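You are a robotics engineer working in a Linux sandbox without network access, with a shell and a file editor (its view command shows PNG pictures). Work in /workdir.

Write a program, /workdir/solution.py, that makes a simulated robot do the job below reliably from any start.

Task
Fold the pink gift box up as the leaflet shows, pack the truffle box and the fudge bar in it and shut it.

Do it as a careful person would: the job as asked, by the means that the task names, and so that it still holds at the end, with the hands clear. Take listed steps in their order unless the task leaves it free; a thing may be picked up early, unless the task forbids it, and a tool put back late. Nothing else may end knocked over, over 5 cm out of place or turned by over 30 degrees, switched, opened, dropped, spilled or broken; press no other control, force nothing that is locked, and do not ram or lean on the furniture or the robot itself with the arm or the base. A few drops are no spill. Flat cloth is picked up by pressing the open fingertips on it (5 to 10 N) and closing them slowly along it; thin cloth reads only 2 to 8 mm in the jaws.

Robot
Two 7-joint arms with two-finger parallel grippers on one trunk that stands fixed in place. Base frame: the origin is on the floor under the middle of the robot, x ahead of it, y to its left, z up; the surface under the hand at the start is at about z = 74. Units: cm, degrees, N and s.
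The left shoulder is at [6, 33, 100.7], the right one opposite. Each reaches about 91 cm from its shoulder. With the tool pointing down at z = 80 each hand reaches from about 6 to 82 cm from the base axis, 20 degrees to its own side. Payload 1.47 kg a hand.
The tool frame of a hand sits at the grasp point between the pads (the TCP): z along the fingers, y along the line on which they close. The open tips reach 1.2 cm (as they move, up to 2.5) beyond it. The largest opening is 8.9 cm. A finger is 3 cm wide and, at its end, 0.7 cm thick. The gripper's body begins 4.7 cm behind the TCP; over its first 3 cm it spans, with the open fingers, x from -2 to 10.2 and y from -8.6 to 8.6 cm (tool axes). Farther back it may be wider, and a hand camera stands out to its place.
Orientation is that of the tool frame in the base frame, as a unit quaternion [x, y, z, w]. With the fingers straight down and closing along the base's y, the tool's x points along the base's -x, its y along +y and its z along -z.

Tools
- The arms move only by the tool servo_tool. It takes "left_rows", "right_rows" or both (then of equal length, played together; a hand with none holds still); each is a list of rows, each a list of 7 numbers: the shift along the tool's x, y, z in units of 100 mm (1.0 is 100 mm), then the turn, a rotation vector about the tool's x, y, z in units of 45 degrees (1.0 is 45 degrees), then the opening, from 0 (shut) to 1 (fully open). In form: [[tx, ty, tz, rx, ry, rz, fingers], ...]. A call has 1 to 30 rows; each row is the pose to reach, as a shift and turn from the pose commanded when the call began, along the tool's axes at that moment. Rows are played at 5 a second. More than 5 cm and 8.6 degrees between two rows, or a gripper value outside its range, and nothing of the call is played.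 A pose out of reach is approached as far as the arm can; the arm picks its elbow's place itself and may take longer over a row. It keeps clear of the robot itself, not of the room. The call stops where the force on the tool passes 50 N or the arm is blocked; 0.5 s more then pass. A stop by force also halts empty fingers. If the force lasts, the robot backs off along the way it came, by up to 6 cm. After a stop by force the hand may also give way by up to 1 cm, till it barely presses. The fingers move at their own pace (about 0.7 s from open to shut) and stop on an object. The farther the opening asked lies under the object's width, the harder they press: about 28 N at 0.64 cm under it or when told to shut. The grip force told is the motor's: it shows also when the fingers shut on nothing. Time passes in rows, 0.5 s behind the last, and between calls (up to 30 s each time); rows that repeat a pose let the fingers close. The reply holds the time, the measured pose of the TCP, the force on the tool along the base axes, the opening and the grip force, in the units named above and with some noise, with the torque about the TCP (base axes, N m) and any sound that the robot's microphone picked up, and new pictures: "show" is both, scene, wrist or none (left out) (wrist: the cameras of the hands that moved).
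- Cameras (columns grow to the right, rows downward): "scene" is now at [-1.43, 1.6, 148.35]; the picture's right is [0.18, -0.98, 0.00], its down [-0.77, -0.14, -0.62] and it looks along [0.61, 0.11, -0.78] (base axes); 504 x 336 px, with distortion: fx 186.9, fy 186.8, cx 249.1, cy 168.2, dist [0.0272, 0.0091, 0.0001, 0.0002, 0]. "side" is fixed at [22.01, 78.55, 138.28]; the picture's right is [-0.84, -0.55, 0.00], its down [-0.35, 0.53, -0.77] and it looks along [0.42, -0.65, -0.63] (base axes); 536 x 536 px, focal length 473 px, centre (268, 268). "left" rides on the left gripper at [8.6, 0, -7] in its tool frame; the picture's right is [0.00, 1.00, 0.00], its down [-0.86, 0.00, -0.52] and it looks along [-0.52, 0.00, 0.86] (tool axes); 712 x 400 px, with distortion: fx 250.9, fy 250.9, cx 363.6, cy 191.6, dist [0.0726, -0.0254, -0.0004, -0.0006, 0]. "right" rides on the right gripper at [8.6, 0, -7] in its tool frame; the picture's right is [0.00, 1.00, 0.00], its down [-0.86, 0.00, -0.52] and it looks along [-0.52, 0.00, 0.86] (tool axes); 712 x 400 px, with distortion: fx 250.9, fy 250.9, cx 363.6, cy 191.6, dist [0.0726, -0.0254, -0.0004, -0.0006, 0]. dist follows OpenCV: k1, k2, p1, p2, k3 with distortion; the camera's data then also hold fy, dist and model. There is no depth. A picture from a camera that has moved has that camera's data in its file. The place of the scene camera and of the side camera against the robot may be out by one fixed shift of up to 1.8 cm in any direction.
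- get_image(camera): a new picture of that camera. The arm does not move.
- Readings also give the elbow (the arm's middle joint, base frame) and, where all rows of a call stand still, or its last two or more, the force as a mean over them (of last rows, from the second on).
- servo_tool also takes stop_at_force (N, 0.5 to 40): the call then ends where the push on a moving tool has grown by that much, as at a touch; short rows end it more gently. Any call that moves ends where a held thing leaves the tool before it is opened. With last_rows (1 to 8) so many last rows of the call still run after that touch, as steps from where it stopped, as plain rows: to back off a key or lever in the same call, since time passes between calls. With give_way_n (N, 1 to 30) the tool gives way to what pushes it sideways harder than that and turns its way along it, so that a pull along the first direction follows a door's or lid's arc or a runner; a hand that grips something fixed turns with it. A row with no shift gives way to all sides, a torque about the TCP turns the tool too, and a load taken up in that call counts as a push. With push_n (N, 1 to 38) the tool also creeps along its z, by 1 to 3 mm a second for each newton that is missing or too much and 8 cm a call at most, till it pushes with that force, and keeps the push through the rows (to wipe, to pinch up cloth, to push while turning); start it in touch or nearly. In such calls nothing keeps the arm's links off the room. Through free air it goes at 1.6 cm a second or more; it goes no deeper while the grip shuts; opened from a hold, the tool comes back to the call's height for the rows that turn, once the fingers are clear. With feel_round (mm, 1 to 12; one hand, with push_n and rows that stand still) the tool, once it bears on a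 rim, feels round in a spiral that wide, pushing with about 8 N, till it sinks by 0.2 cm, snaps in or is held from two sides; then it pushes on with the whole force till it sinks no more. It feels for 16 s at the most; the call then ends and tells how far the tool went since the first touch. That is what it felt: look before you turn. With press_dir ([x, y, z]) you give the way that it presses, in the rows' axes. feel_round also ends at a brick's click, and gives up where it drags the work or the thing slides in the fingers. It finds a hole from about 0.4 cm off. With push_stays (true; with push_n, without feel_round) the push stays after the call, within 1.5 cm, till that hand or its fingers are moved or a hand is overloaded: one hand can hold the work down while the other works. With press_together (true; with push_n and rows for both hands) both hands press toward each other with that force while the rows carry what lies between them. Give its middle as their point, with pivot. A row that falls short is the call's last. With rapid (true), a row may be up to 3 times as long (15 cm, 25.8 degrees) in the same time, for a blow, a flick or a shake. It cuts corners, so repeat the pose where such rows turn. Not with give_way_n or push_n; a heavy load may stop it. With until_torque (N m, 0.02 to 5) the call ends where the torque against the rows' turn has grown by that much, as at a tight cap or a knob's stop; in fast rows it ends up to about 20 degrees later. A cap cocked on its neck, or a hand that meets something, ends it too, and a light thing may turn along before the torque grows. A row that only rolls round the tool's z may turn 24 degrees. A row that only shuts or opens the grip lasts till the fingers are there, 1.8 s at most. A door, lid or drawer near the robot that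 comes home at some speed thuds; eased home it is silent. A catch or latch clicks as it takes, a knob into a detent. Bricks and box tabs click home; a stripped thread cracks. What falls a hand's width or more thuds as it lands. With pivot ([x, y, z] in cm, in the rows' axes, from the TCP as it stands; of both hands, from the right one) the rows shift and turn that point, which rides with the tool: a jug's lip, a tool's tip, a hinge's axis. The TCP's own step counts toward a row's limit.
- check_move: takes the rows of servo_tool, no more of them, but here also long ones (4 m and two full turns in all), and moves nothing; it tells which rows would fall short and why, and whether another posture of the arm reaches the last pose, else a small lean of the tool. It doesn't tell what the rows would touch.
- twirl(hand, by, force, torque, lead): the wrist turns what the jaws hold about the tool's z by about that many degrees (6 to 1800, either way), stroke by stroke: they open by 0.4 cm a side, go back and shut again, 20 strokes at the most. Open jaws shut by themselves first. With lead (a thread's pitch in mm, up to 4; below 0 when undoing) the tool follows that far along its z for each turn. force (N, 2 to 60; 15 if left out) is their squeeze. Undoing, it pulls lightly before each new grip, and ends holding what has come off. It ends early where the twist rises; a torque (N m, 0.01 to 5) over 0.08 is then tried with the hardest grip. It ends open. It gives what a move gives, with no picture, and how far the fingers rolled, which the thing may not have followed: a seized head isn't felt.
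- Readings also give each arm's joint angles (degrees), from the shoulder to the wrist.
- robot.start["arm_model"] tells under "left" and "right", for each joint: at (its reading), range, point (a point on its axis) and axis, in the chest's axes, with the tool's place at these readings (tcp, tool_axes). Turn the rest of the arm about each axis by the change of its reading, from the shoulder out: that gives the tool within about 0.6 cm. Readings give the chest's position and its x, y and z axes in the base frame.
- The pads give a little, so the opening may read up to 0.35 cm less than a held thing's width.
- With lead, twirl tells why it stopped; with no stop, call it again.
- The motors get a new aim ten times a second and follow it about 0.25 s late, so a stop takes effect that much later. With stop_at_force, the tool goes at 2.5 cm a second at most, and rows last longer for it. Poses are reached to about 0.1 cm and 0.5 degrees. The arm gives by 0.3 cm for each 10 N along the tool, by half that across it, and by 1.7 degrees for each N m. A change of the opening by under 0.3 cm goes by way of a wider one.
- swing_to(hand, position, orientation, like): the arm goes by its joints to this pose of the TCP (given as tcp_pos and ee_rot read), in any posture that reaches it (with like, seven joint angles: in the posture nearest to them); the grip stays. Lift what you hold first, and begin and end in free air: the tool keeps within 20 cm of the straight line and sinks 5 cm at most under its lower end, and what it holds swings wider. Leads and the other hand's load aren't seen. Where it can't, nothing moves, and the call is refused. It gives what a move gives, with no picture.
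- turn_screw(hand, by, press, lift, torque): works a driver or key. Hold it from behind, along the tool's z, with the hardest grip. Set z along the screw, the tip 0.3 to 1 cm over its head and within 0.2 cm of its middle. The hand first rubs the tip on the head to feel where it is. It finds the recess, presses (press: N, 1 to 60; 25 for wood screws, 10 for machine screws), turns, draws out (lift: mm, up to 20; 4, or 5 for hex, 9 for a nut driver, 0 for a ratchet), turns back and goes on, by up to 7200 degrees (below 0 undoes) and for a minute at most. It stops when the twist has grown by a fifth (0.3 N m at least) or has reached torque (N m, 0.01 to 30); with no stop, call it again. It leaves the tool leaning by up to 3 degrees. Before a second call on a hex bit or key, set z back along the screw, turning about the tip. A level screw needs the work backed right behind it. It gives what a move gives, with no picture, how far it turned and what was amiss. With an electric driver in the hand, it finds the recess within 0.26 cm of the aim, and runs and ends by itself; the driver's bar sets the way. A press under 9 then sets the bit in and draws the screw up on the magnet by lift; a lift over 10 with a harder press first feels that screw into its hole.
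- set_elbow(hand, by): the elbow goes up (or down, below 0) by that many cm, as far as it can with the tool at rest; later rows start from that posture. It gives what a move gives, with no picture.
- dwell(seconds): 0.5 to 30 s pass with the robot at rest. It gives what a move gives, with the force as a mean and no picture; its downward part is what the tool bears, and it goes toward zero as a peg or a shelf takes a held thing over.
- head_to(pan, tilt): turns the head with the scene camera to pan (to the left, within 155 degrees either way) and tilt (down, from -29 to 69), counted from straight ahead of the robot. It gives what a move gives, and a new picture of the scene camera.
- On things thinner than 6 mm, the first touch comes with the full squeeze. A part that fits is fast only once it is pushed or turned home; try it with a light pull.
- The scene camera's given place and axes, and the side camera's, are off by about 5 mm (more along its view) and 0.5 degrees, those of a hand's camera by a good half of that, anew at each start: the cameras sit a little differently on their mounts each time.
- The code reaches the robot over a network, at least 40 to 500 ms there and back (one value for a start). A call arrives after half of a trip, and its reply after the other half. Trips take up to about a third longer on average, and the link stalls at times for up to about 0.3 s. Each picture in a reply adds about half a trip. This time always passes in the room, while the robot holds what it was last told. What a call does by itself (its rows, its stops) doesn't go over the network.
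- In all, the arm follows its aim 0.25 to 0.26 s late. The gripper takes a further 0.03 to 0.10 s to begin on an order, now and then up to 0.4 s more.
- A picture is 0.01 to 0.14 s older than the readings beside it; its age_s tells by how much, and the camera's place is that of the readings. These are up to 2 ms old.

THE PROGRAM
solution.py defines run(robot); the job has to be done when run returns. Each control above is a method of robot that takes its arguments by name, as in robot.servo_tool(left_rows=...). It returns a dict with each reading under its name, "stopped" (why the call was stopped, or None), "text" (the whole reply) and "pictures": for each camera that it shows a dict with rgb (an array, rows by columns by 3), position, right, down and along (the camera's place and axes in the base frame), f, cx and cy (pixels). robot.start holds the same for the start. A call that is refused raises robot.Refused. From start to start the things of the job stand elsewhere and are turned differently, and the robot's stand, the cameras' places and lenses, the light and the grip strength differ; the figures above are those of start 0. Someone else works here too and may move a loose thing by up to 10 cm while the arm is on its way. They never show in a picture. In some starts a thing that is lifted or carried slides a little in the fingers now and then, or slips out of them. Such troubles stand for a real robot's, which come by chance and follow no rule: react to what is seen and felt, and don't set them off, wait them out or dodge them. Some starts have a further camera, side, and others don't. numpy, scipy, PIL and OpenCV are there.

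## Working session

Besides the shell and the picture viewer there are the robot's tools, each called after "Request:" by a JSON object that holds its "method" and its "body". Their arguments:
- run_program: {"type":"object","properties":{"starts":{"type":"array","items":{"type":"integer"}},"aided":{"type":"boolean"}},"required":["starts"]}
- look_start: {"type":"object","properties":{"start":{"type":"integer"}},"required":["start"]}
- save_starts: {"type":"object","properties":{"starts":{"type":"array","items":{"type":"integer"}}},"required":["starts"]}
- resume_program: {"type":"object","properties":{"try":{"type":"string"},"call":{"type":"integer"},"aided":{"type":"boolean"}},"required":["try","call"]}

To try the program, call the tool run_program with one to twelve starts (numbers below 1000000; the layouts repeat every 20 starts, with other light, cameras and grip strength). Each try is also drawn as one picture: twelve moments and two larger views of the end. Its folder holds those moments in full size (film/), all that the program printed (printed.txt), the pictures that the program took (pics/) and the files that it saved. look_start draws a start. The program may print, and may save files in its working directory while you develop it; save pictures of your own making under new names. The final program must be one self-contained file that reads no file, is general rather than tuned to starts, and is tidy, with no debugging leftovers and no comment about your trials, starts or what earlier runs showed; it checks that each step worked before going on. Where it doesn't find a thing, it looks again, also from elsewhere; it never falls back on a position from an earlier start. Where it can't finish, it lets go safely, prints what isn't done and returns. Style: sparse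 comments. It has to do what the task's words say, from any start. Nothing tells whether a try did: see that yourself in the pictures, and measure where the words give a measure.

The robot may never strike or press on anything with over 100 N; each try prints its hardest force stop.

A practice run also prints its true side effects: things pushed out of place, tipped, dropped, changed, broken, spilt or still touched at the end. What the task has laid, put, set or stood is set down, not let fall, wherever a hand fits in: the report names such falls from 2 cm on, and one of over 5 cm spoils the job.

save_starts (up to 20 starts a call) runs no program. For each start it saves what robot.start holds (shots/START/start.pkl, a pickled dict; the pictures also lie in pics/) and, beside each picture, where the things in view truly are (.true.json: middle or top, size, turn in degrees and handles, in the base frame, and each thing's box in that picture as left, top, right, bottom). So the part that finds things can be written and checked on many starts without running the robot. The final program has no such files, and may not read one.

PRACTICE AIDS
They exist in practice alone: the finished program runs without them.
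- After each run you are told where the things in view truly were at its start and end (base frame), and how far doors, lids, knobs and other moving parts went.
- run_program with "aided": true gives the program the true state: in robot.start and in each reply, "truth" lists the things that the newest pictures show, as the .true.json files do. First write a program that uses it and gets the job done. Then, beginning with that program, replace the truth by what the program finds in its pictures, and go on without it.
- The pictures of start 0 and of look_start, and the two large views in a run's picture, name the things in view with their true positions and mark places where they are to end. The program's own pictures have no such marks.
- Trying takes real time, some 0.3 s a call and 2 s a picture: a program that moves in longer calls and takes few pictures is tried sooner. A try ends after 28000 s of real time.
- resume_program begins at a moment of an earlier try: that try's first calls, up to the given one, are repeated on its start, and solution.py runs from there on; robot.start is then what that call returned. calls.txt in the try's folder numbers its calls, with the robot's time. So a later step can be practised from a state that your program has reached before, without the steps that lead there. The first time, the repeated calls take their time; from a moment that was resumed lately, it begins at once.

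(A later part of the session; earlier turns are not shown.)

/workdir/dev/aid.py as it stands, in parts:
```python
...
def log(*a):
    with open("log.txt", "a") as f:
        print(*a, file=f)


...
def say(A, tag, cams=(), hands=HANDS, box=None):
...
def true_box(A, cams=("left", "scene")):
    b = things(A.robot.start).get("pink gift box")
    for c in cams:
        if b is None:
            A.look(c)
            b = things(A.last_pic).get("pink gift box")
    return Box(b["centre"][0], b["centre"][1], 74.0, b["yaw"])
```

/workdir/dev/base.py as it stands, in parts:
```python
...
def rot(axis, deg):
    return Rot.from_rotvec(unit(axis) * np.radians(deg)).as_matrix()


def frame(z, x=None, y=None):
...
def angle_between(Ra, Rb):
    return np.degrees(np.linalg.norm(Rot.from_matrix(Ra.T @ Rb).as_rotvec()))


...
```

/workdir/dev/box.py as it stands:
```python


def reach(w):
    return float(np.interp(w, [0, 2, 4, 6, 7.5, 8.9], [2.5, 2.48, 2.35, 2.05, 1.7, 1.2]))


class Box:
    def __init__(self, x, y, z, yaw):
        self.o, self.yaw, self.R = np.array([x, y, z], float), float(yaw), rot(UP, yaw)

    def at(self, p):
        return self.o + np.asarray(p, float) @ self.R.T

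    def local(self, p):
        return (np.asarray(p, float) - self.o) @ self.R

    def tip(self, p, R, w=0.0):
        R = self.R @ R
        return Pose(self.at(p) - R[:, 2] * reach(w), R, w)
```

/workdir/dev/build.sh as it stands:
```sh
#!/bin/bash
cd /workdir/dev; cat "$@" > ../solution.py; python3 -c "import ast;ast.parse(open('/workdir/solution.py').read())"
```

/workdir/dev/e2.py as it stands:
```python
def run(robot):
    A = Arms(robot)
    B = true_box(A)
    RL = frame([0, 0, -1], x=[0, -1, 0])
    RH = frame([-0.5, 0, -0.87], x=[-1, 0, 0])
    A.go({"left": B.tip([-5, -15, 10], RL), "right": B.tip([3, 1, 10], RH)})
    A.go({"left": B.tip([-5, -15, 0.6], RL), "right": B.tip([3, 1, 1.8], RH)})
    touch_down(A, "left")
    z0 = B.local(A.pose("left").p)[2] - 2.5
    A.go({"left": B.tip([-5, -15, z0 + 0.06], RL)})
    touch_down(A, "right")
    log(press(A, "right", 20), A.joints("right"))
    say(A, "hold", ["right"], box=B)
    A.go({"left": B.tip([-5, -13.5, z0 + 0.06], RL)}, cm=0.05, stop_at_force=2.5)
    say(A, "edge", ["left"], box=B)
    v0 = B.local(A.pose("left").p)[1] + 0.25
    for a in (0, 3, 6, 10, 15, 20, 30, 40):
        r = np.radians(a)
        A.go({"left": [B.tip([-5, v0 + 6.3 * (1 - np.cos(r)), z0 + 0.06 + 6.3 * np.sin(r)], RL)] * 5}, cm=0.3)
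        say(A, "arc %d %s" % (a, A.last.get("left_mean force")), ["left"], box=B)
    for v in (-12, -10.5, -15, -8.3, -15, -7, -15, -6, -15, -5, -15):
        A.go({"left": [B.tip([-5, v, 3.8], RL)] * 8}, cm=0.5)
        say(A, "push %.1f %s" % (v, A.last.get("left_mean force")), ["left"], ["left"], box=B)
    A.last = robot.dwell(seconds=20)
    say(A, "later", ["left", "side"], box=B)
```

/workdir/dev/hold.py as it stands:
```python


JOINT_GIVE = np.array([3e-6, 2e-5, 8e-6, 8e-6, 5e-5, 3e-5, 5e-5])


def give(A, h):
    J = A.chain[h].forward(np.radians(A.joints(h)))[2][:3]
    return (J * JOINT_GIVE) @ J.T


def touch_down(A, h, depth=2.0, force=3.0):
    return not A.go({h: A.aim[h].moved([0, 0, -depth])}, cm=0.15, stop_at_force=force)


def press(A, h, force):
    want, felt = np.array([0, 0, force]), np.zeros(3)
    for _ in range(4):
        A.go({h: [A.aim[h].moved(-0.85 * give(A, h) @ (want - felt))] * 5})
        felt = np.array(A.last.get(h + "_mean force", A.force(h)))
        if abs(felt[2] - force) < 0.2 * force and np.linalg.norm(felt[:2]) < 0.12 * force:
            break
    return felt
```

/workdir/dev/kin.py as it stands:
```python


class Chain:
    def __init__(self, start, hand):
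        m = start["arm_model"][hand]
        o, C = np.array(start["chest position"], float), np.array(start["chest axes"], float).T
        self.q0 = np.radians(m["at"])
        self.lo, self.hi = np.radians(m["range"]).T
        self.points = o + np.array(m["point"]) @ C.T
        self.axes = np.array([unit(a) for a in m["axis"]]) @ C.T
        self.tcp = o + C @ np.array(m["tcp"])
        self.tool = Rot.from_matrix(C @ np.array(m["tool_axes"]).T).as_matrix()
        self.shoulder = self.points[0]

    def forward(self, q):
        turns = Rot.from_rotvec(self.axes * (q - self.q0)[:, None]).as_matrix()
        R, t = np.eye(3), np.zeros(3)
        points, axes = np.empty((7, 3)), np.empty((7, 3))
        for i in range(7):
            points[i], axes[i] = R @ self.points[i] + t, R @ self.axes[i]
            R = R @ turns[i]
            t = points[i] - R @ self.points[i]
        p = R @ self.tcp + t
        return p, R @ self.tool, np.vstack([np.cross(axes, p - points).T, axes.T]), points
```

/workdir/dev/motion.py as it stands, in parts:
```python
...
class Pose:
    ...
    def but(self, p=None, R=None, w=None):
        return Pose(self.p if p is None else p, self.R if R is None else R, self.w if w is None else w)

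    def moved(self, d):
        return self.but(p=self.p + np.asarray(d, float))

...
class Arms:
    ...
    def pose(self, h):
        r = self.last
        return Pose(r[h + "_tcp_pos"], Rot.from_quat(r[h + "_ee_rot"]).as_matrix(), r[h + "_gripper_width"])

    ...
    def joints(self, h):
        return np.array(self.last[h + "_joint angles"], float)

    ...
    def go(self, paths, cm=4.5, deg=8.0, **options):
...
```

```bash
cd /workdir/runs; cut -c1-250 $(ls -d */ | tail -1)log.txt
```

```text
[ 0.42  1.81 18.85] [  71.9   44.6  -36.3  101.5   79.    45.6 -106.6]
hold |  l tip[-5.01, -15.05, -0.06] f[-0.3, -0.4, 0.0] e[-0.01, -0.05, -0.05] a0.1 r tip[3.07, 1.04, 0.97] f[-2.0, 0.4, 18.8] e[-0.47, 0.49, 1.47] a1.3 |  box[48.2, 17.1, 74.1] y-87.0 t0 
edge |  l tip[-5.02, -14.93, -0.06] f[-0.5, 0.1, -0.8] e[0.0, 0.0, 0.0] a0.0 r tip[3.09, 1.04, 1.01] f[1.1, -0.4, 2.0] e[-0.46, 0.49, 1.52] a1.2 |  box[48.2, 17.1, 74.1] y-87.0 t0 stopped in row 4 (left hand): the force on the tool changed 
arc 0 [0.12, -0.05, 0.27] |  l tip[-5.02, -14.69, 0.03] f[-0.3, -0.7, -0.7] e[-0.02, -0.01, 0.04] a0.1 r tip[3.09, 1.04, 1.01] f[1.6, -0.6, 2.3] e[-0.46, 0.49, 1.52] a1.2 |  box[48.2, 17.1, 74.1] y-87.0 t0 
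arc 3 [0.1, 0.09, 0.19] |  l tip[-5.02, -14.69, 0.33] f[-0.2, -0.2, -0.1] e[-0.02, -0.02, 0.01] a0.1 r tip[3.09, 1.04, 1.01] f[0.8, -0.2, 0.9] e[-0.46, 0.49, 1.52] a1.2 |  box[48.2, 17.1, 74.1] y-87.0 t0 
arc 6 [0.11, 0.04, -0.06] |  l tip[-5.01, -14.71, 0.7] f[-0.7, 0.3, -1.0] e[-0.01, -0.06, 0.05] a0.1 r tip[3.09, 1.04, 1.01] f[0.1, 0.8, 0.6] e[-0.46, 0.49, 1.52] a1.2 |  box[48.2, 17.1, 74.1] y-87.0 t0 
arc 10 [-0.14, -0.14, -0.03] |  l tip[-5.01, -14.63, 1.14] f[0.3, -0.2, 0.5] e[-0.01, -0.05, 0.06] a0.1 r tip[3.08, 1.04, 1.01] f[1.2, -0.5, 1.3] e[-0.47, 0.49, 1.52] a1.2 |  box[48.2, 17.1, 74.1] y-87.0 t0 
arc 15 [-0.13, 0.3, 0.13] |  l tip[-5.05, -14.49, 1.69] f[1.2, 0.4, -0.1] e[-0.05, -0.02, 0.07] a0.1 r tip[3.08, 1.04, 1.01] f[-0.0, -0.1, 1.2] e[-0.47, 0.49, 1.52] a1.2 |  box[48.2, 17.1, 74.1] y-87.0 t0 
arc 20 [0.07, 0.32, 0.18] |  l tip[-5.05, -14.28, 2.09] f[0.5, 0.1, 0.4] e[-0.05, 0.02, -0.05] a0.1 r tip[3.08, 1.04, 1.01] f[0.9, 0.5, 1.7] e[-0.47, 0.49, 1.52] a1.2 |  box[48.2, 17.1, 74.1] y-87.0 t0 
arc 30 [0.08, 0.0, 0.26] |  l tip[-5.0, -13.83, 3.15] f[-0.5, 0.1, 0.3] e[-0.0, 0.01, 0.01] a0.1 r tip[3.07, 1.04, 1.02] f[1.0, 0.4, 1.2] e[-0.47, 0.49, 1.52] a1.3 |  box[48.2, 17.1, 74.1] y-87.0 t0 
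arc 40 [-0.05, -0.07, 0.02] |  l tip[-4.98, -13.23, 4.04] f[-0.2, -0.5, -0.1] e[0.02, -0.02, 0.0] a0.1 r tip[3.07, 1.04, 1.02] f[0.5, -0.4, 1.1] e[-0.47, 0.49, 1.52] a1.3 |  box[48.2, 17.1, 74.1] y-87.0 t0 
push -12.0 [0.24, 0.12, -0.16] |  l tip[-5.01, -12.02, 3.81] f[0.2, -0.7, 0.2] e[-0.01, -0.01, 0.01] a0.1 |  box[48.2, 17.1, 74.1] y-87.0 t0 
push -10.5 [0.02, -0.04, 0.12] |  l tip[-5.03, -10.58, 3.82] f[0.5, 0.4, -0.3] e[-0.03, -0.07, 0.02] a0.1 |  box[48.2, 17.1, 74.1] y-87.0 t0 
push -15.0 [-0.12, -0.04, 0.1] |  l tip[-4.96, -14.99, 3.79] f[0.2, -0.3, -1.0] e[0.04, 0.02, -0.01] a0.1 |  box[48.2, 17.1, 74.1] y-87.0 t0 
push -8.3 [0.02, 0.22, 0.01] |  l tip[-5.09, -8.38, 3.84] f[1.1, -0.5, -0.6] e[-0.09, -0.08, 0.04] a0.1 |  box[48.2, 17.1, 74.1] y-87.0 t0 
push -15.0 [0.13, 0.12, -0.17] |  l tip[-5.01, -14.99, 3.78] f[-0.4, 1.1, -0.3] e[-0.01, 0.01, -0.02] a0.1 |  box[48.2, 17.1, 74.1] y-87.0 t0 
push -7.0 [-0.02, 0.04, -0.01] |  l tip[-5.02, -7.07, 3.81] f[0.1, -0.8, -0.4] e[-0.02, -0.07, 0.01] a0.1 |  box[48.2, 17.1, 74.1] y-87.0 t0 
push -15.0 [-0.26, 0.0, 0.07] |  l tip[-4.96, -14.94, 3.84] f[0.0, 0.2, -0.5] e[0.04, 0.07, 0.04] a0.1 |  box[48.2, 17.1, 74.1] y-87.0 t0 
push -6.0 [0.19, 0.15, -0.05] |  l tip[-5.04, -6.02, 3.8] f[0.8, 1.5, -0.1] e[-0.04, -0.01, 0.0] a0.1 |  box[48.2, 17.1, 74.1] y-87.0 t0 
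push -15.0 [0.1, -0.03, -0.08] |  l tip[-4.96, -15.01, 3.75] f[0.1, -0.0, -0.5] e[0.04, -0.0, -0.05] a0.1 |  box[48.2, 17.1, 74.1] y-87.0 t0 
push -5.0 [0.12, 0.02, -0.14] |  l tip[-4.93, -5.02, 3.86] f[-1.1, -0.2, 0.0] e[0.07, -0.02, 0.06] a0.1 |  box[48.2, 17.1, 74.1] y-87.0 t0 
push -15.0 [-0.1, 0.11, 0.05] |  l tip[-4.94, -15.02, 3.79] f[-0.3, 0.0, 0.0] e[0.06, -0.01, -0.01] a0.1 |  box[48.2, 17.1, 74.1] y-87.0 t0 
later |  l tip[-4.93, -15.02, 3.79] f[-0.6, 0.0, -0.2] e[0.07, -0.01, -0.01] a0.1 r tip[3.07, 1.04, 1.02] f[0.4, 0.2, 1.4] e[-0.47, 0.49, 1.52] a1.3 |  box[48.2, 17.1, 74.1] y-87.0 t0 
```

```bash
cd /workdir/dev
python3 - <<'E'
s=open('e2.py').read()
s=s.replace('''    A.go({"left": B.tip([-5, -13.5, z0 + 0.06], RL)}, cm=0.05, stop_at_force=2.5)
    say(A, "edge", ["left"], box=B)
    v0 = B.local(A.pose("left").p)[1] + 0.25
''','''    v0 = -14.1
''').replace("z0 + 0.06","z0 + 0.1")
open('e2.py','w').write(s)
E
./build.sh base.py kin.py motion.py box.py hold.py aid.py e2.py
```

```text
(no output)
```

Request:
{"method": "run_program", "body": {"starts": [7], "aided": true}}

```text
start 7: the program ran to its end; ended at 107 s after 51 calls; force stops 0; side effects: gift is still touched; picture: runs/007_start7/film.png
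truly, at the start (base frame, cm): pink gift box middle [48.2, 17.1, 74.1], turned -87.0 degrees; truffle box middle [61.8, -11.3, 76.1], turned 131.0 degrees; pink gift box inside top [48.6, 17.2, 74.3], turned -87.0 degrees; fudge bar middle [54.0, -19.0, 76.1], turned 138.0 degrees; pink gift box left front ear middle [37.7, 30.0, 74.1], turned to -0.0 degrees (shut 90.0, open 0.0); pink gift box left outer wall middle [47.4, 31.1, 74.1], turned to 0.0 degrees (shut 90.0, open 0.0); pink gift box right inner wall middle [49.5, -3.7, 74.1], turned to 0.0 degrees (shut 90.0, open 0.0); pink gift box left wall top middle [47.2, 34.6, 74.1], turned to 0.0 degrees (shut 90.0, open 0.0); marble slab middle [57.9, -15.2, 74.6], turned 135.0 degrees; pink gift box front wall middle [38.4, 16.6, 74.1], turned to 0.0 degrees (shut 90.0, open 0.0); pink gift box left inner wall middle [47.0, 38.0, 74.1], turned to 0.0 degrees (shut 90.0, open 0.0); pink gift box right wall top middle [49.3, -0.3, 74.1], turned to 0.0 degrees (shut 90.0, open 0.0); pink gift box left back ear middle [57.1, 31.2, 74.1], turned to 0.0 degrees (shut 90.0, open 0.0); pink gift box right front ear middle [39.4, 3.1, 74.1], turned to -0.0 degrees (shut 90.0, open 0.0); pink gift box right outer wall middle [49.0, 3.2, 74.1], turned to 0.0 degrees (shut 90.0, open 0.0); pink gift box back wall middle [58.0, 17.7, 74.1], turned to -0.0 degrees (shut 90.0, open 0.0)
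truly, at the end (base frame, cm): pink gift box middle [48.2, 17.1, 74.1], turned -87.0 degrees; truffle box middle [61.8, -11.3, 76.1], turned 131.0 degrees; pink gift box inside top [48.6, 17.1, 74.3], turned -87.0 degrees; fudge bar middle [54.0, -19.0, 76.1], turned 138.0 degrees; pink gift box front wall middle [38.4, 16.5, 74.2], turned to 0.5 degrees (shut 90.0, open 0.0); pink gift box right outer wall middle [49.0, 3.1, 74.1], turned to 0.0 degrees (shut 90.0, open 0.0); pink gift box back wall middle [58.0, 17.7, 74.1], turned to 0.0 degrees (shut 90.0, open 0.0); pink gift box left front ear middle [37.7, 30.0, 74.2], turned to -0.0 degrees (shut 90.0, open 0.0); pink gift box right back ear middle [58.7, 4.2, 74.1], turned to 0.0 degrees (shut 90.0, open 0.0); pink gift box right wall top middle [49.2, -0.3, 74.2], turned to -0.0 degrees (shut 90.0, open 0.0); pink gift box right front ear middle [39.3, 3.1, 74.2], turned to -0.0 degrees (shut 90.0, open 0.0); pink gift box right inner wall middle [49.4, -3.8, 74.2], turned to -0.0 degrees (shut 90.0, open 0.0); pink gift box left outer wall middle [47.4, 31.1, 74.1], turned to 0.0 degrees (shut 90.0, open 0.0); pink gift box lid middle [67.6, 18.3, 74.2], turned to -0.0 degrees (shut 90.0, open 0.0); pink gift box left back ear middle [57.1, 31.1, 74.2], turned to 0.0 degrees (shut 90.0, open 0.0); pink gift box right lid wing middle [68.5, 6.2, 74.1], turned to 0.0 degrees (shut 90.0, open 0.0)
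truly, parts that move: pink gift box left front ear turns from 90 (shut) to 0 (open) degrees: -0 at the start, -0 to -0 on the way, -0 at the end; pink gift box left outer wall turns from 90 (shut) to 0 (open) degrees: 0 at the start, 0 to 0 on the way, 0 at the end; pink gift box right inner wall turns from 90 (shut) to 0 (open) degrees: 0 at the start, 0 to 0 on the way, -0 at the end; pink gift box left wall top turns from 90 (shut) to 0 (open) degrees: 0 at the start, 0 to 0 on the way, -0 at the end; pink gift box front wall turns from 90 (shut) to 0 (open) degrees: 0 at the start, 0 to 4.7 on the way, 0.5 at the end; pink gift box left inner wall turns from 90 (shut) to 0 (open) degrees: 0 at the start, 0 to 0 on the way, -0 at the end; pink gift box right wall top turns from 90 (shut) to 0 (open) degrees: 0 at the start, 0 to 0 on the way, -0 at the end; pink gift box left back ear turns from 90 (shut) to 0 (open) degrees: 0 at the start, 0 to 0 on the way, 0 at the end
```

```bash
cd /workdir/runs; sed -E 's/ e\[[^]]*\] a[0-9.]+//g' $(ls -d */ | tail -1)log.txt | cut -c1-200
```

```text
[ 1.85  2.87 18.62] [  72.9   45.   -37.5  101.6   80.    45.9 -107. ]
hold |  l tip[-4.94, -15.07, 0.07] f[0.8, 0.4, 0.2] r tip[3.04, 1.07, 0.96] f[-2.2, 1.9, 18.0] |  box[48.2, 17.1, 74.1] y-87.0 t0 
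arc 0 [-5.0, 0.79, 2.36] |  l tip[-4.95, -14.45, 0.03] f[-1.4, -4.9, 2.3] r tip[3.04, 1.07, 0.96] f[-2.7, 2.4, 18.7] |  box[48.2, 17.1, 74.1] y-87.0 t0 
arc 3 [-4.07, -0.11, -0.77] |  l tip[-4.97, -14.45, 0.32] f[1.2, -3.8, -1.3] r tip[3.04, 1.07, 0.96] f[-2.7, 2.5, 18.7] | F=3 box[48.2, 17.1, 74.1] y-87.0 t0 
arc 6 [-3.86, -0.28, -1.25] |  l tip[-5.02, -14.41, 0.6] f[-0.7, -3.9, -1.1] r tip[3.04, 1.08, 0.96] f[-3.1, 1.6, 18.7] | F=5 box[48.2, 17.1, 74.1] y-87.0 t0 
arc 10 [-0.2, -0.06, 0.09] |  l tip[-4.92, -14.08, 1.18] f[0.9, 0.2, -0.1] r tip[3.04, 1.08, 0.96] f[-3.5, 2.2, 18.7] | F=0 box[48.2, 17.1, 74.1] y-87.0 t0 
arc 15 [0.02, -0.08, 0.32] |  l tip[-4.93, -14.01, 1.67] f[0.2, -0.9, 0.1] r tip[3.04, 1.07, 0.96] f[-1.9, 1.8, 18.9] | F=0 box[48.2, 17.1, 74.1] y-87.0 t0 
arc 20 [0.02, -0.02, -0.07] |  l tip[-4.97, -13.76, 2.19] f[0.3, 0.3, 0.4] r tip[3.04, 1.07, 0.96] f[-2.5, 2.5, 18.1] | F=0 box[48.2, 17.1, 74.1] y-87.0 t0 
arc 30 [-0.12, 0.08, 0.36] |  l tip[-4.95, -13.35, 3.25] f[-0.2, -0.6, 0.4] r tip[3.04, 1.04, 0.98] f[-2.6, 1.4, 18.7] | F=0 box[48.2, 17.1, 74.1] y-87.0 t0 
arc 40 [-0.17, 0.06, 0.18] |  l tip[-4.94, -12.71, 4.13] f[-0.8, -0.4, -0.3] r tip[3.04, 1.04, 0.98] f[-3.4, 1.8, 18.1] | F=0 box[48.2, 17.1, 74.1] y-87.0 t0 
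push -12.0 [-0.12, -0.11, 0.05] |  l tip[-4.95, -12.03, 3.85] f[-0.1, 0.1, -1.2] | F=0 box[48.2, 17.1, 74.1] y-87.0 t0 
push -10.5 [0.2, -0.19, 0.11] |  l tip[-4.91, -10.65, 3.87] f[0.7, -0.5, 0.0] | F=0 box[48.2, 17.1, 74.1] y-87.0 t0 
push -15.0 [0.08, -0.01, 0.03] |  l tip[-4.97, -15.02, 3.77] f[-0.1, 0.0, -0.2] | F=0 box[48.2, 17.1, 74.1] y-87.0 t0 
push -8.3 [0.12, 0.22, -0.1] |  l tip[-4.98, -8.46, 3.85] f[-0.5, -0.3, -0.4] | F=0 box[48.2, 17.1, 74.1] y-87.0 t0 
push -15.0 [-0.05, 0.16, 0.11] |  l tip[-4.96, -15.07, 3.83] f[0.9, -0.6, 0.0] | F=0 box[48.2, 17.1, 74.1] y-87.0 t0 
push -7.0 [-0.11, 0.11, -0.07] |  l tip[-4.94, -7.13, 3.83] f[-0.1, 0.1, 0.7] | F=0 box[48.2, 17.1, 74.1] y-87.0 t0 
push -15.0 [0.27, 0.08, -0.05] |  l tip[-4.94, -14.99, 3.87] f[-0.8, -0.4, -1.0] | F=0 box[48.2, 17.1, 74.1] y-87.0 t0 
push -6.0 [0.19, 0.02, 0.05] |  l tip[-4.99, -6.02, 3.83] f[0.1, -0.5, 0.0] | F=0 box[48.2, 17.1, 74.1] y-87.0 t0 
push -15.0 [-0.38, 0.0, 0.11] |  l tip[-4.91, -15.03, 3.8] f[0.0, 0.0, 0.7] | F=0 box[48.2, 17.1, 74.1] y-87.0 t0 
push -5.0 [-0.02, -0.1, 0.0] |  l tip[-4.88, -5.1, 3.91] f[-0.1, -0.4, 0.8] | F=0 box[48.2, 17.1, 74.1] y-87.0 t0 
push -15.0 [-0.14, 0.1, 0.19] |  l tip[-4.84, -15.1, 3.85] f[-0.7, -0.4, 0.0] | F=0 box[48.2, 17.1, 74.1] y-87.0 t0 
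later |  l tip[-4.84, -15.1, 3.85] f[0.5, -0.6, -0.1] r tip[3.07, 1.02, 0.97] f[-0.4, 2.2, 17.7] | F=0 box[48.2, 17.1, 74.1] y-87.0 t0 
```

```bash
cd /workdir/dev && cat >> kin.py <<'E'

    def solve(self, pose, q, steps=40):
        q = np.array(q, float)
        mid, half = (self.lo + self.hi) / 2, (self.hi - self.lo) / 2
        scale = np.array([1, 1, 1, 20, 20, 20.0])
        for _ in range(steps):
            p, R, J, _ = self.forward(q)
            err = np.r_[pose.p - p, Rot.from_matrix(pose.R @ R.T).as_rotvec()] * scale
            J = J * scale[:, None]
            inverse = J.T @ np.linalg.inv(J @ J.T + 0.5 * np.eye(6))
            slope = POSTURE * q + 3 * ((q - mid) / half) ** 9 / half
            step = inverse @ (err * min(1.0, 12 / max(np.linalg.norm(err), 1e-9))) - 0.25 * (slope - np.linalg.pinv(J) @ (J @ slope))
            q = np.clip(q + np.clip(step, -0.4, 0.4), self.lo, self.hi)
        p, R, _, _ = self.forward(q)
        miss = np.linalg.norm(pose.p - p) + angle_between(R, pose.R) / 3
        return q, miss, float(POSTURE @ q ** 2 / 2 + 0.3 * np.sum(((q - mid) / half) ** 10))

    def posture(self, pose):
        d = pose.p - 25 * pose.R[:, 2] - self.shoulder
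        first = np.arctan2(d[1], d[0]) * np.sign(self.axes[0][2])
        found = [self.solve(pose, np.r_[first, np.radians([25, 0, 110, 0, 50, roll])]) for roll in (-110, 0, 110)]
        return min(found, key=lambda f: 10 * max(f[1] - 0.1, 0) + f[2])
E
sed -i 's/^class Chain:/POSTURE = np.array([0, 0.3, 1.0, 0, 0.3, 0, 0])\n\n\nclass Chain:/' kin.py
cat >> hold.py <<'E'


def swing(A, h, pose):
    q, miss, cost = A.chain[h].posture(pose)
    A.last = A.robot.swing_to(hand=h, position=list(map(float, pose.p)), orientation=list(map(float, Rot.from_matrix(pose.R).as_quat())),
                              like=list(map(float, np.degrees(q))))
    A.aim[h] = pose.but(w=A.aim[h].w)
    log("swing", h, np.round(np.degrees(q)), round(miss, 2), round(cost, 2), A.joints(h), A.last["t"], np.round(A.pose(h).p - pose.p, 2), A.last["stopped"])
E
cat > e2.py <<'E'


def run(robot):
    A = Arms(robot)
    B = true_box(A)
    RL = rot([1, 0, 0], 6) @ frame([0, 0, -1], x=[-1, 0, 0])
    RH = frame([-0.5, 0, -0.87], x=[-1, 0, 0])
    def pad(v, z, u=-7.5):
        q = B.tip([u, v, z], RL, 8.9)
        return q.moved(B.R @ (RL[:, 1] * np.sign(RL[1, 1]) * 4.45))
    swing(A, "left", pad(-14, 20))
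    swing(A, "right", B.tip([6, 1, 20], RH))
    A.go({"left": pad(-14, 0.8), "right": B.tip([6, 1, 1.8], RH)})
    touch_down(A, "left")
    z0 = 0.8 + A.pose("left").p[2] - pad(-14, 0.8).p[2]
    log("z0", z0, A.joints("left"))
    A.go({"left": pad(-14, z0 + 0.1)})
    touch_down(A, "right")
    log(press(A, "right", 25), A.joints("right"))
    say(A, "hold", ["right", "side"], box=B)
    v0 = -12.95 + 0.5
    for a in (0, 3, 6, 10, 15, 20, 30, 40):
        r = np.radians(a)
        A.go({"left": [pad(v0 + 6.3 * (1 - np.cos(r)), z0 + 0.1 + 6.3 * np.sin(r) * 0.9)] * 8}, cm=0.3)
        say(A, "arc %d %s" % (a, A.last.get("left_mean force")), ["left"], ["left"], box=B)
    for v in (-11, -9.5, -13, -8, -13, -6.7, -13, -5.5, -13, -4.5, -13, -3.3, -13):
        A.go({"left": [pad(v, 3.6)] * 8}, cm=0.5)
        say(A, "push %.1f %s" % (v, A.last.get("left_mean force")), ["left"], [], box=B)
    A.last = robot.dwell(seconds=20)
    say(A, "later", ["left", "side"], box=B)
E
./build.sh base.py kin.py motion.py box.py hold.py aid.py e2.py
```

```text
(no output)
```

Request:
{"method": "run_program", "body": {"starts": [7], "aided": true}}

```text
start 7: the program ran to its end; ended at 123 s after 56 calls; force stops 0; side effects: gift is still touched; picture: runs/008_start7/film.png
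truly, at the start (base frame, cm): pink gift box middle [48.2, 17.1, 74.1], turned -87.0 degrees; truffle box middle [61.8, -11.3, 76.1], turned 131.0 degrees; pink gift box inside top [48.6, 17.2, 74.3], turned -87.0 degrees; fudge bar middle [54.0, -19.0, 76.1], turned 138.0 degrees; pink gift box left front ear middle [37.7, 30.0, 74.1], turned to -0.0 degrees (shut 90.0, open 0.0); pink gift box left outer wall middle [47.4, 31.1, 74.1], turned to 0.0 degrees (shut 90.0, open 0.0); pink gift box right inner wall middle [49.5, -3.7, 74.1], turned to 0.0 degrees (shut 90.0, open 0.0); pink gift box left wall top middle [47.2, 34.6, 74.1], turned to 0.0 degrees (shut 90.0, open 0.0); marble slab middle [57.9, -15.2, 74.6], turned 135.0 degrees; pink gift box front wall middle [38.4, 16.6, 74.1], turned to 0.0 degrees (shut 90.0, open 0.0); pink gift box left inner wall middle [47.0, 38.0, 74.1], turned to 0.0 degrees (shut 90.0, open 0.0); pink gift box right wall top middle [49.3, -0.3, 74.1], turned to 0.0 degrees (shut 90.0, open 0.0); pink gift box left back ear middle [57.1, 31.2, 74.1], turned to 0.0 degrees (shut 90.0, open 0.0); pink gift box right front ear middle [39.4, 3.1, 74.1], turned to -0.0 degrees (shut 90.0, open 0.0); pink gift box right outer wall middle [49.0, 3.2, 74.1], turned to 0.0 degrees (shut 90.0, open 0.0); pink gift box back wall middle [58.0, 17.7, 74.1], turned to -0.0 degrees (shut 90.0, open 0.0)
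truly, at the end (base frame, cm): pink gift box middle [48.3, 17.1, 74.1], turned -87.0 degrees; truffle box middle [61.8, -11.3, 76.1], turned 131.0 degrees; pink gift box inside top [48.7, 17.1, 74.3], turned -87.0 degrees; fudge bar middle [54.0, -19.0, 76.1], turned 138.0 degrees; pink gift box right outer wall middle [49.0, 3.1, 74.2], turned to 0.0 degrees (shut 90.0, open 0.0); pink gift box left front ear middle [38.1, 30.1, 74.2], turned to -0.0 degrees (shut 90.0, open 0.0); pink gift box front wall middle [38.6, 16.6, 74.2], turned to 0.1 degrees (shut 90.0, open 0.0); pink gift box right wall top middle [49.2, -0.4, 74.2], turned to -0.0 degrees (shut 90.0, open 0.0); pink gift box right back ear middle [58.6, 4.1, 74.2], turned to 0.0 degrees (shut 90.0, open 0.0); pink gift box back wall middle [58.2, 17.6, 74.1], turned to 0.0 degrees (shut 90.0, open 0.0); pink gift box left outer wall middle [47.7, 31.1, 74.1], turned to 0.0 degrees (shut 90.0, open 0.0); pink gift box right front ear middle [39.3, 3.2, 74.2], turned to 0.0 degrees (shut 90.0, open 0.0); pink gift box right inner wall middle [49.3, -3.8, 74.2], turned to -0.0 degrees (shut 90.0, open 0.0); pink gift box left wall top middle [47.5, 34.6, 74.2], turned to -0.0 degrees (shut 90.0, open 0.0); pink gift box left inner wall middle [47.4, 38.0, 74.2], turned to -0.0 degrees (shut 90.0, open 0.0); pink gift box right lid wing middle [68.5, 6.0, 74.1], turned to 0.0 degrees (shut 90.0, open 0.0)
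truly, parts that move: pink gift box left front ear turns from 90 (shut) to 0 (open) degrees: -0 at the start, -0 to -0 on the way, -0 at the end; pink gift box left outer wall turns from 90 (shut) to 0 (open) degrees: 0 at the start, 0 to 0 on the way, 0 at the end; pink gift box right inner wall turns from 90 (shut) to 0 (open) degrees: 0 at the start, 0 to 0 on the way, -0 at the end; pink gift box left wall top turns from 90 (shut) to 0 (open) degrees: 0 at the start, 0 to 0 on the way, -0 at the end; pink gift box front wall turns from 90 (shut) to 0 (open) degrees: 0 at the start, 0 to 7.2 on the way, 0.1 at the end; pink gift box left inner wall turns from 90 (shut) to 0 (open) degrees: 0 at the start, 0 to 0 on the way, -0 at the end; pink gift box right wall top turns from 90 (shut) to 0 (open) degrees: 0 at the start, 0 to 0 on the way, -0 at the end; pink gift box left back ear turns from 90 (shut) to 0 (open) degrees: 0 at the start, 0 to 0 on the way, -0 at the end
```

```bash
cd /workdir/runs; sed -E 's/ e\[[^]]*\] a[0-9.]+//g' $(ls -d */ | tail -1)log.txt | cut -c1-200
```

```text
swing left [ 16. -31.   1. 149.  -2.  57. 111.] 0.0 0.05 [ 14.  -30.9   2.5 148.7  -0.9  56.7 109.3] 6.1 [ 0.01  0.02 -0.06] None
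swing right [ 35.  16.   3. 104.  33.  46. -75.] 0.0 0.06 [ 33.5  16.6   4.8 103.9  32.2  46.5 -75. ] 8.2 [ 0.02  0.   -0.04] None
z0 0.07142206401701401 [  9.2   0.9   5.6 161.6  -9.3  12.2 117.1]
[ 1.22  2.1  24.51] [ 28.1  35.6  14.5 109.7  46.1  22.  -96. ]
hold |  l tip[-7.56, -9.5, 0.63] f[-0.5, -0.1, 0.2] r tip[5.77, 0.87, 0.95] f[-2.4, 2.0, 24.9] |  box[48.2, 17.1, 74.1] y-87.0 t0 
arc 0 [-7.77, 0.66, 4.51] |  l tip[-7.62, -8.45, 0.51] f[-0.9, -8.0, 4.1] |  box[48.3, 17.1, 74.1] y-87.0 t0 
arc 3 [-5.41, 2.28, -0.4] |  l tip[-7.63, -8.38, 0.63] f[-2.6, -5.7, -0.7] | F=1 box[48.3, 17.1, 74.1] y-87.0 t0 
arc 6 [-5.18, 2.11, -1.12] |  l tip[-7.62, -8.36, 0.98] f[-2.3, -5.0, -1.2] | F=4 box[48.3, 17.1, 74.1] y-87.0 t0 
arc 10 [-4.76, 0.6, -1.78] |  l tip[-7.68, -8.2, 1.38] f[-1.0, -4.0, -1.4] | F=7 box[48.4, 17.1, 74.1] y-87.0 t0 
arc 15 [0.08, 0.04, -0.03] |  l tip[-7.51, -7.79, 2.08] f[-0.3, 0.0, -0.3] |  box[48.4, 17.1, 74.1] y-87.0 t0 
arc 20 [0.09, 0.08, 0.04] |  l tip[-7.51, -7.56, 2.51] f[0.5, 1.5, -0.3] |  box[48.4, 17.1, 74.1] y-87.0 t0 
arc 30 [0.13, 0.06, 0.11] |  l tip[-7.56, -7.03, 3.46] f[-0.1, 0.6, 0.0] |  box[48.4, 17.1, 74.1] y-87.0 t0 
arc 40 [0.25, -0.16, -0.06] |  l tip[-7.45, -6.49, 4.26] f[-0.7, 0.3, -0.8] |  box[48.4, 17.1, 74.1] y-87.0 t0 
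push -11.0 [-0.22, 0.09, -0.13] |  |  box[48.4, 17.1, 74.1] y-87.0 t0 
push -9.5 [-0.01, -0.02, -0.07] |  |  box[48.4, 17.1, 74.1] y-87.0 t0 
push -13.0 [0.05, -0.01, 0.17] |  |  box[48.4, 17.1, 74.1] y-87.0 t0 
push -8.0 [0.11, 0.08, -0.1] |  |  box[48.4, 17.1, 74.1] y-87.0 t0 
push -13.0 [-0.28, -0.11, -0.1] |  |  box[48.4, 17.1, 74.1] y-87.0 t0 
push -6.7 [-0.08, 0.06, -0.03] |  |  box[48.4, 17.1, 74.1] y-87.0 t0 
push -13.0 [0.02, 0.02, -0.03] |  |  box[48.4, 17.1, 74.1] y-87.0 t0 
push -5.5 [0.1, -0.11, 0.03] |  |  box[48.4, 17.1, 74.1] y-87.0 t0 
push -13.0 [-0.12, -0.06, 0.28] |  |  box[48.4, 17.1, 74.1] y-87.0 t0 
push -4.5 [0.02, -0.07, 0.1] |  |  box[48.4, 17.1, 74.1] y-87.0 t0 
push -13.0 [-0.12, 0.07, 0.14] |  |  box[48.4, 17.1, 74.1] y-87.0 t0 
push -3.3 [0.0, 0.06, -0.08] |  |  box[48.4, 17.1, 74.1] y-87.0 t0 
push -13.0 [-0.01, 0.18, -0.06] |  |  box[48.4, 17.1, 74.1] y-87.0 t0 
later |  l tip[-7.6, -8.54, 3.96] f[-0.2, 0.3, -0.5] r tip[5.83, 0.91, 0.96] f[-1.6, 1.6, 24.1] |  box[48.3, 17.1, 74.1] y-87.0 t0 
```

```bash
cd /workdir/dev
python3 - <<'E'
s=open('e2.py').read()
a=s.index('    v0 = -12.95'); b=s.index('    for v in (-11')
s=s[:a]+'''    C = give(A, "left")
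    def arc(a, n, dz=0.0):
        r = np.radians(a)
        return pad(-12.95 + 6.3 * (1 - np.cos(r)), z0 + dz + 6.3 * np.sin(r)).moved(C @ B.R @ [0, n, 0])
    A.go({"left": [arc(0, 0, 0.03), arc(0, 4), arc(0, 8), arc(0, 12)] + [arc(0, 15)] * 5})
    say(A, "push %s" % A.last.get("left_mean force"), ["left"], box=B)
    A.go({"left": [arc(a, 15) for a in (2, 4, 6, 8, 10, 12)] + [arc(12, 15)] * 5})
    say(A, "12 %s" % A.last.get("left_mean force"), ["left"], box=B)
    A.go({"left": [arc(a, 10, -0.2) for a in (14, 17, 20)] + [arc(20, 10, -0.2)] * 5})
    say(A, "20 %s" % A.last.get("left_mean force"), ["left"], box=B)
    A.go({"left": [arc(30, 8, -0.4)] * 8}, cm=0.3)
    say(A, "30 %s" % A.last.get("left_mean force"), ["left"], box=B)
    A.go({"left": [arc(40, 8, -0.6)] * 8}, cm=0.3)
    say(A, "40 %s" % A.last.get("left_mean force"), ["left"], box=B)
'''+s[b:]
s=s.replace('"right", 25)','"right", 30)').replace("(-11, -9.5,","(-9.5,")
open('e2.py','w').write(s)
E
./build.sh base.py kin.py motion.py box.py hold.py aid.py e2.py
```

```text
(no output)
```

Request:
{"method": "run_program", "body": {"starts": [7], "aided": true}}

```text
start 7: the program ran to its end; ended at 111 s after 47 calls; force stops 0; side effects: gift is still touched; picture: runs/009_start7/film.png
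truly, at the start (base frame, cm): pink gift box middle [48.2, 17.1, 74.1], turned -87.0 degrees; truffle box middle [61.8, -11.3, 76.1], turned 131.0 degrees; pink gift box inside top [48.6, 17.2, 74.3], turned -87.0 degrees; fudge bar middle [54.0, -19.0, 76.1], turned 138.0 degrees; pink gift box left front ear middle [37.7, 30.0, 74.1], turned to -0.0 degrees (shut 90.0, open 0.0); pink gift box left outer wall middle [47.4, 31.1, 74.1], turned to 0.0 degrees (shut 90.0, open 0.0); pink gift box right inner wall middle [49.5, -3.7, 74.1], turned to 0.0 degrees (shut 90.0, open 0.0); pink gift box left wall top middle [47.2, 34.6, 74.1], turned to 0.0 degrees (shut 90.0, open 0.0); marble slab middle [57.9, -15.2, 74.6], turned 135.0 degrees; pink gift box front wall middle [38.4, 16.6, 74.1], turned to 0.0 degrees (shut 90.0, open 0.0); pink gift box left inner wall middle [47.0, 38.0, 74.1], turned to 0.0 degrees (shut 90.0, open 0.0); pink gift box right wall top middle [49.3, -0.3, 74.1], turned to 0.0 degrees (shut 90.0, open 0.0); pink gift box left back ear middle [57.1, 31.2, 74.1], turned to 0.0 degrees (shut 90.0, open 0.0); pink gift box right front ear middle [39.4, 3.1, 74.1], turned to -0.0 degrees (shut 90.0, open 0.0); pink gift box right outer wall middle [49.0, 3.2, 74.1], turned to 0.0 degrees (shut 90.0, open 0.0); pink gift box back wall middle [58.0, 17.7, 74.1], turned to -0.0 degrees (shut 90.0, open 0.0)
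truly, at the end (base frame, cm): pink gift box middle [48.3, 17.1, 74.1], turned -87.0 degrees; truffle box middle [61.8, -11.3, 76.1], turned 131.0 degrees; pink gift box inside top [48.7, 17.1, 74.3], turned -87.0 degrees; fudge bar middle [54.0, -19.0, 76.1], turned 138.0 degrees; pink gift box right outer wall middle [49.0, 3.1, 74.2], turned to 0.0 degrees (shut 90.0, open 0.0); pink gift box left front ear middle [38.0, 30.1, 74.2], turned to -0.0 degrees (shut 90.0, open 0.0); pink gift box front wall middle [38.6, 16.6, 74.2], turned to 0.0 degrees (shut 90.0, open 0.0); pink gift box right wall top middle [49.2, -0.3, 74.2], turned to -0.0 degrees (shut 90.0, open 0.0); pink gift box right back ear middle [58.7, 4.1, 74.2], turned to 0.0 degrees (shut 90.0, open 0.0); pink gift box back wall middle [58.1, 17.6, 74.1], turned to 0.0 degrees (shut 90.0, open 0.0); pink gift box left outer wall middle [47.6, 31.1, 74.2], turned to 0.0 degrees (shut 90.0, open 0.0); pink gift box right front ear middle [39.3, 3.2, 74.2], turned to 0.0 degrees (shut 90.0, open 0.0); pink gift box right inner wall middle [49.4, -3.8, 74.2], turned to -0.0 degrees (shut 90.0, open 0.0); pink gift box left wall top middle [47.5, 34.6, 74.2], turned to -0.0 degrees (shut 90.0, open 0.0); pink gift box left inner wall middle [47.3, 38.0, 74.2], turned to -0.0 degrees (shut 90.0, open 0.0); pink gift box right lid wing middle [68.5, 6.0, 74.1], turned to 0.0 degrees (shut 90.0, open 0.0)
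truly, parts that move: pink gift box left front ear turns from 90 (shut) to 0 (open) degrees: -0 at the start, -0 to -0 on the way, -0 at the end; pink gift box left outer wall turns from 90 (shut) to 0 (open) degrees: 0 at the start, 0 to 0.1 on the way, 0 at the end; pink gift box right inner wall turns from 90 (shut) to 0 (open) degrees: 0 at the start, 0 to 0 on the way, -0 at the end; pink gift box left wall top turns from 90 (shut) to 0 (open) degrees: 0 at the start, 0 to 0 on the way, -0 at the end; pink gift box front wall turns from 90 (shut) to 0 (open) degrees: 0 at the start, 0 to 2.8 on the way, 0 at the end; pink gift box left inner wall turns from 90 (shut) to 0 (open) degrees: 0 at the start, 0 to 0 on the way, -0 at the end; pink gift box right wall top turns from 90 (shut) to 0 (open) degrees: 0 at the start, 0 to 0 on the way, -0 at the end; pink gift box left back ear turns from 90 (shut) to 0 (open) degrees: 0 at the start, 0 to 0 on the way, -0 at the end
```

```bash
cd /workdir/runs; sed -E 's/ e\[[^]]*\] a[0-9.]+//g' $(ls -d */ | tail -1)log.txt | cut -c1-200
```

```text
swing left [ 16. -31.   1. 149.  -2.  57. 111.] 0.0 0.05 [ 13.5 -30.9   2.8 148.6  -0.4  56.8 109.2] 6.2 [0.01 0.05 0.  ] None
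swing right [ 35.  16.   3. 104.  33.  46. -75.] 0.0 0.06 [ 33.2  16.4   5.2 104.3  32.1  46.  -74.8] 8.3 [-0.04  0.   -0.02] None
z0 0.09142206401701003 [  8.7   0.8   6.1 161.7  -9.4  11.9 116.8]
[ 2.19  2.81 27.95] [ 27.5  35.5  15.3 110.2  46.1  21.1 -96.4]
hold |  l tip[-7.61, -9.57, 0.65] f[0.4, 0.3, -0.4] r tip[5.85, 0.82, 0.94] f[-2.5, 2.7, 27.6] |  box[48.2, 17.2, 74.1] y-87.0 t0 
push [-7.03, 2.36, -0.38] |  l tip[-7.62, -8.3, 0.84] f[-2.3, -7.4, 0.0] r tip[5.89, 0.85, 0.94] f[-2.2, 3.2, 26.9] | F=3 box[48.3, 17.1, 74.1] y-87.0 t0 
12 [-0.11, -0.07, -0.09] |  l tip[-7.34, -7.69, 2.3] f[-0.1, 0.3, -0.4] r tip[5.89, 0.85, 0.94] f[-0.9, 3.5, 27.4] |  box[48.4, 17.1, 74.1] y-87.0 t0 
20 [0.04, -0.02, 0.12] |  l tip[-7.48, -7.77, 2.8] f[-0.1, -0.2, -0.2] r tip[5.87, 0.84, 0.95] f[-2.5, 3.0, 27.6] |  box[48.4, 17.1, 74.1] y-87.0 t0 
30 [0.13, 0.02, -0.02] |  l tip[-7.45, -7.28, 3.57] f[0.2, 0.1, -0.1] r tip[5.87, 0.84, 0.95] f[-1.8, 2.7, 27.9] |  box[48.4, 17.1, 74.1] y-87.0 t0 
40 [0.16, 0.05, 0.11] |  l tip[-7.52, -6.72, 4.26] f[0.2, -0.5, 0.1] r tip[5.87, 0.84, 0.95] f[-1.5, 3.9, 28.8] |  box[48.4, 17.1, 74.1] y-87.0 t0 
push -9.5 [0.11, 0.02, 0.07] |  |  box[48.4, 17.1, 74.1] y-87.0 t0 
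push -13.0 [-0.08, 0.0, 0.06] |  |  box[48.4, 17.1, 74.1] y-87.0 t0 
push -8.0 [0.06, -0.07, 0.1] |  |  box[48.4, 17.1, 74.1] y-87.0 t0 
push -13.0 [0.17, -0.04, 0.04] |  |  box[48.4, 17.1, 74.1] y-87.0 t0 
push -6.7 [0.12, -0.14, 0.17] |  |  box[48.4, 17.1, 74.1] y-87.0 t0 
push -13.0 [-0.07, 0.16, 0.15] |  |  box[48.4, 17.1, 74.1] y-87.0 t0 
push -5.5 [-0.03, 0.06, -0.02] |  |  box[48.4, 17.1, 74.1] y-87.0 t0 
push -13.0 [-0.01, 0.0, 0.02] |  |  box[48.4, 17.1, 74.1] y-87.0 t0 
push -4.5 [-0.09, 0.15, 0.08] |  |  box[48.3, 17.1, 74.1] y-87.0 t0 
push -13.0 [0.0, 0.13, 0.0] |  |  box[48.3, 17.1, 74.1] y-87.0 t0 
push -3.3 [-0.04, 0.04, -0.08] |  |  box[48.3, 17.1, 74.1] y-87.0 t0 
push -13.0 [-0.05, 0.08, 0.06] |  |  box[48.3, 17.1, 74.1] y-87.0 t0 
later |  l tip[-7.59, -8.56, 4.1] f[0.5, -0.1, 0.5] r tip[5.89, 0.8, 0.95] f[-1.5, 3.3, 28.1] |  box[48.3, 17.1, 74.1] y-87.0 t0 
```

```bash
cd /workdir/dev && cat > e2.py <<'E'


def run(robot):
    A = Arms(robot)
    B = true_box(A)
    RL = frame([0, 0, -1], x=[0, -1, 0])
    RH = frame([-0.57, 0, -0.82], x=[-1, 0, 0])
    def pad(v, z, u=-2.5):
        return B.tip([u, v - 1.5, z], RL)
    swing(A, "left", pad(-14, 20))
    swing(A, "right", B.tip([0, 3, 20], RH))
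    A.go({"left": pad(-14, 0.8), "right": B.tip([0, 3, 1.8], RH)})
    touch_down(A, "left")
    z0 = 0.8 + A.pose("left").p[2] - pad(-14, 0.8).p[2]
    log("z0", z0, A.joints("left"))
    A.go({"left": pad(-14, z0 + 0.1)})
    touch_down(A, "right")
    log(press(A, "right", 28), A.joints("right"))
    def arc(a, over, dz=0.0):
        r = np.radians(a)
        return pad(-12.95 + over + 6.3 * (1 - np.cos(r)), z0 + dz + 6.3 * np.sin(r))
    A.go({"left": [arc(0, 0, 0.03), arc(0, .3), arc(0, .6), arc(0, .9)] + [arc(0, .9)] * 5})
    say(A, "push %s" % A.last.get("left_mean force"), ["left"], box=B)
    A.go({"left": [arc(a, .9) for a in (2, 4, 6, 8, 10, 12)] + [arc(12, .9)] * 5})
    say(A, "12 %s" % A.last.get("left_mean force"), ["left"], box=B)
    A.go({"left": [arc(a, .9, -0.2) for a in (14, 17, 20)] + [arc(20, .9, -0.2)] * 5})
    say(A, "20 %s" % A.last.get("left_mean force"), ["left"], box=B)
    A.go({"left": [arc(30, .8, -0.4)] * 8}, cm=0.3)
    say(A, "30 %s" % A.last.get("left_mean force"), ["left"], box=B)
    A.go({"left": [arc(40, .8, -0.6)] * 8}, cm=0.3)
    say(A, "40 %s" % A.last.get("left_mean force"), ["left"], box=B)
    for v in (-9.5, -13, -8, -13, -6.7, -13, -5.5, -13, -4.5, -13, -3.3, -13):
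        A.go({"left": [pad(v, 3.6)] * 8}, cm=0.5)
        say(A, "push %.1f %s" % (v, A.last.get("left_mean force")), ["left"], [], box=B)
    A.last = robot.dwell(seconds=20)
    say(A, "later", ["left", "side"], box=B)
E
./build.sh base.py kin.py motion.py box.py hold.py aid.py e2.py
cat > lg <<'E'
#!/bin/bash
cd /workdir/runs; n=${1:-1}; for d in $(ls -d */ | tail -$n); do echo "== $d"; sed -E 's/ e\[[^]]*\] a[0-9.]+//g' ${d}log.txt | cut -c1-${2:-220}; done
E
chmod +x lg
```

```text
(no output)
```

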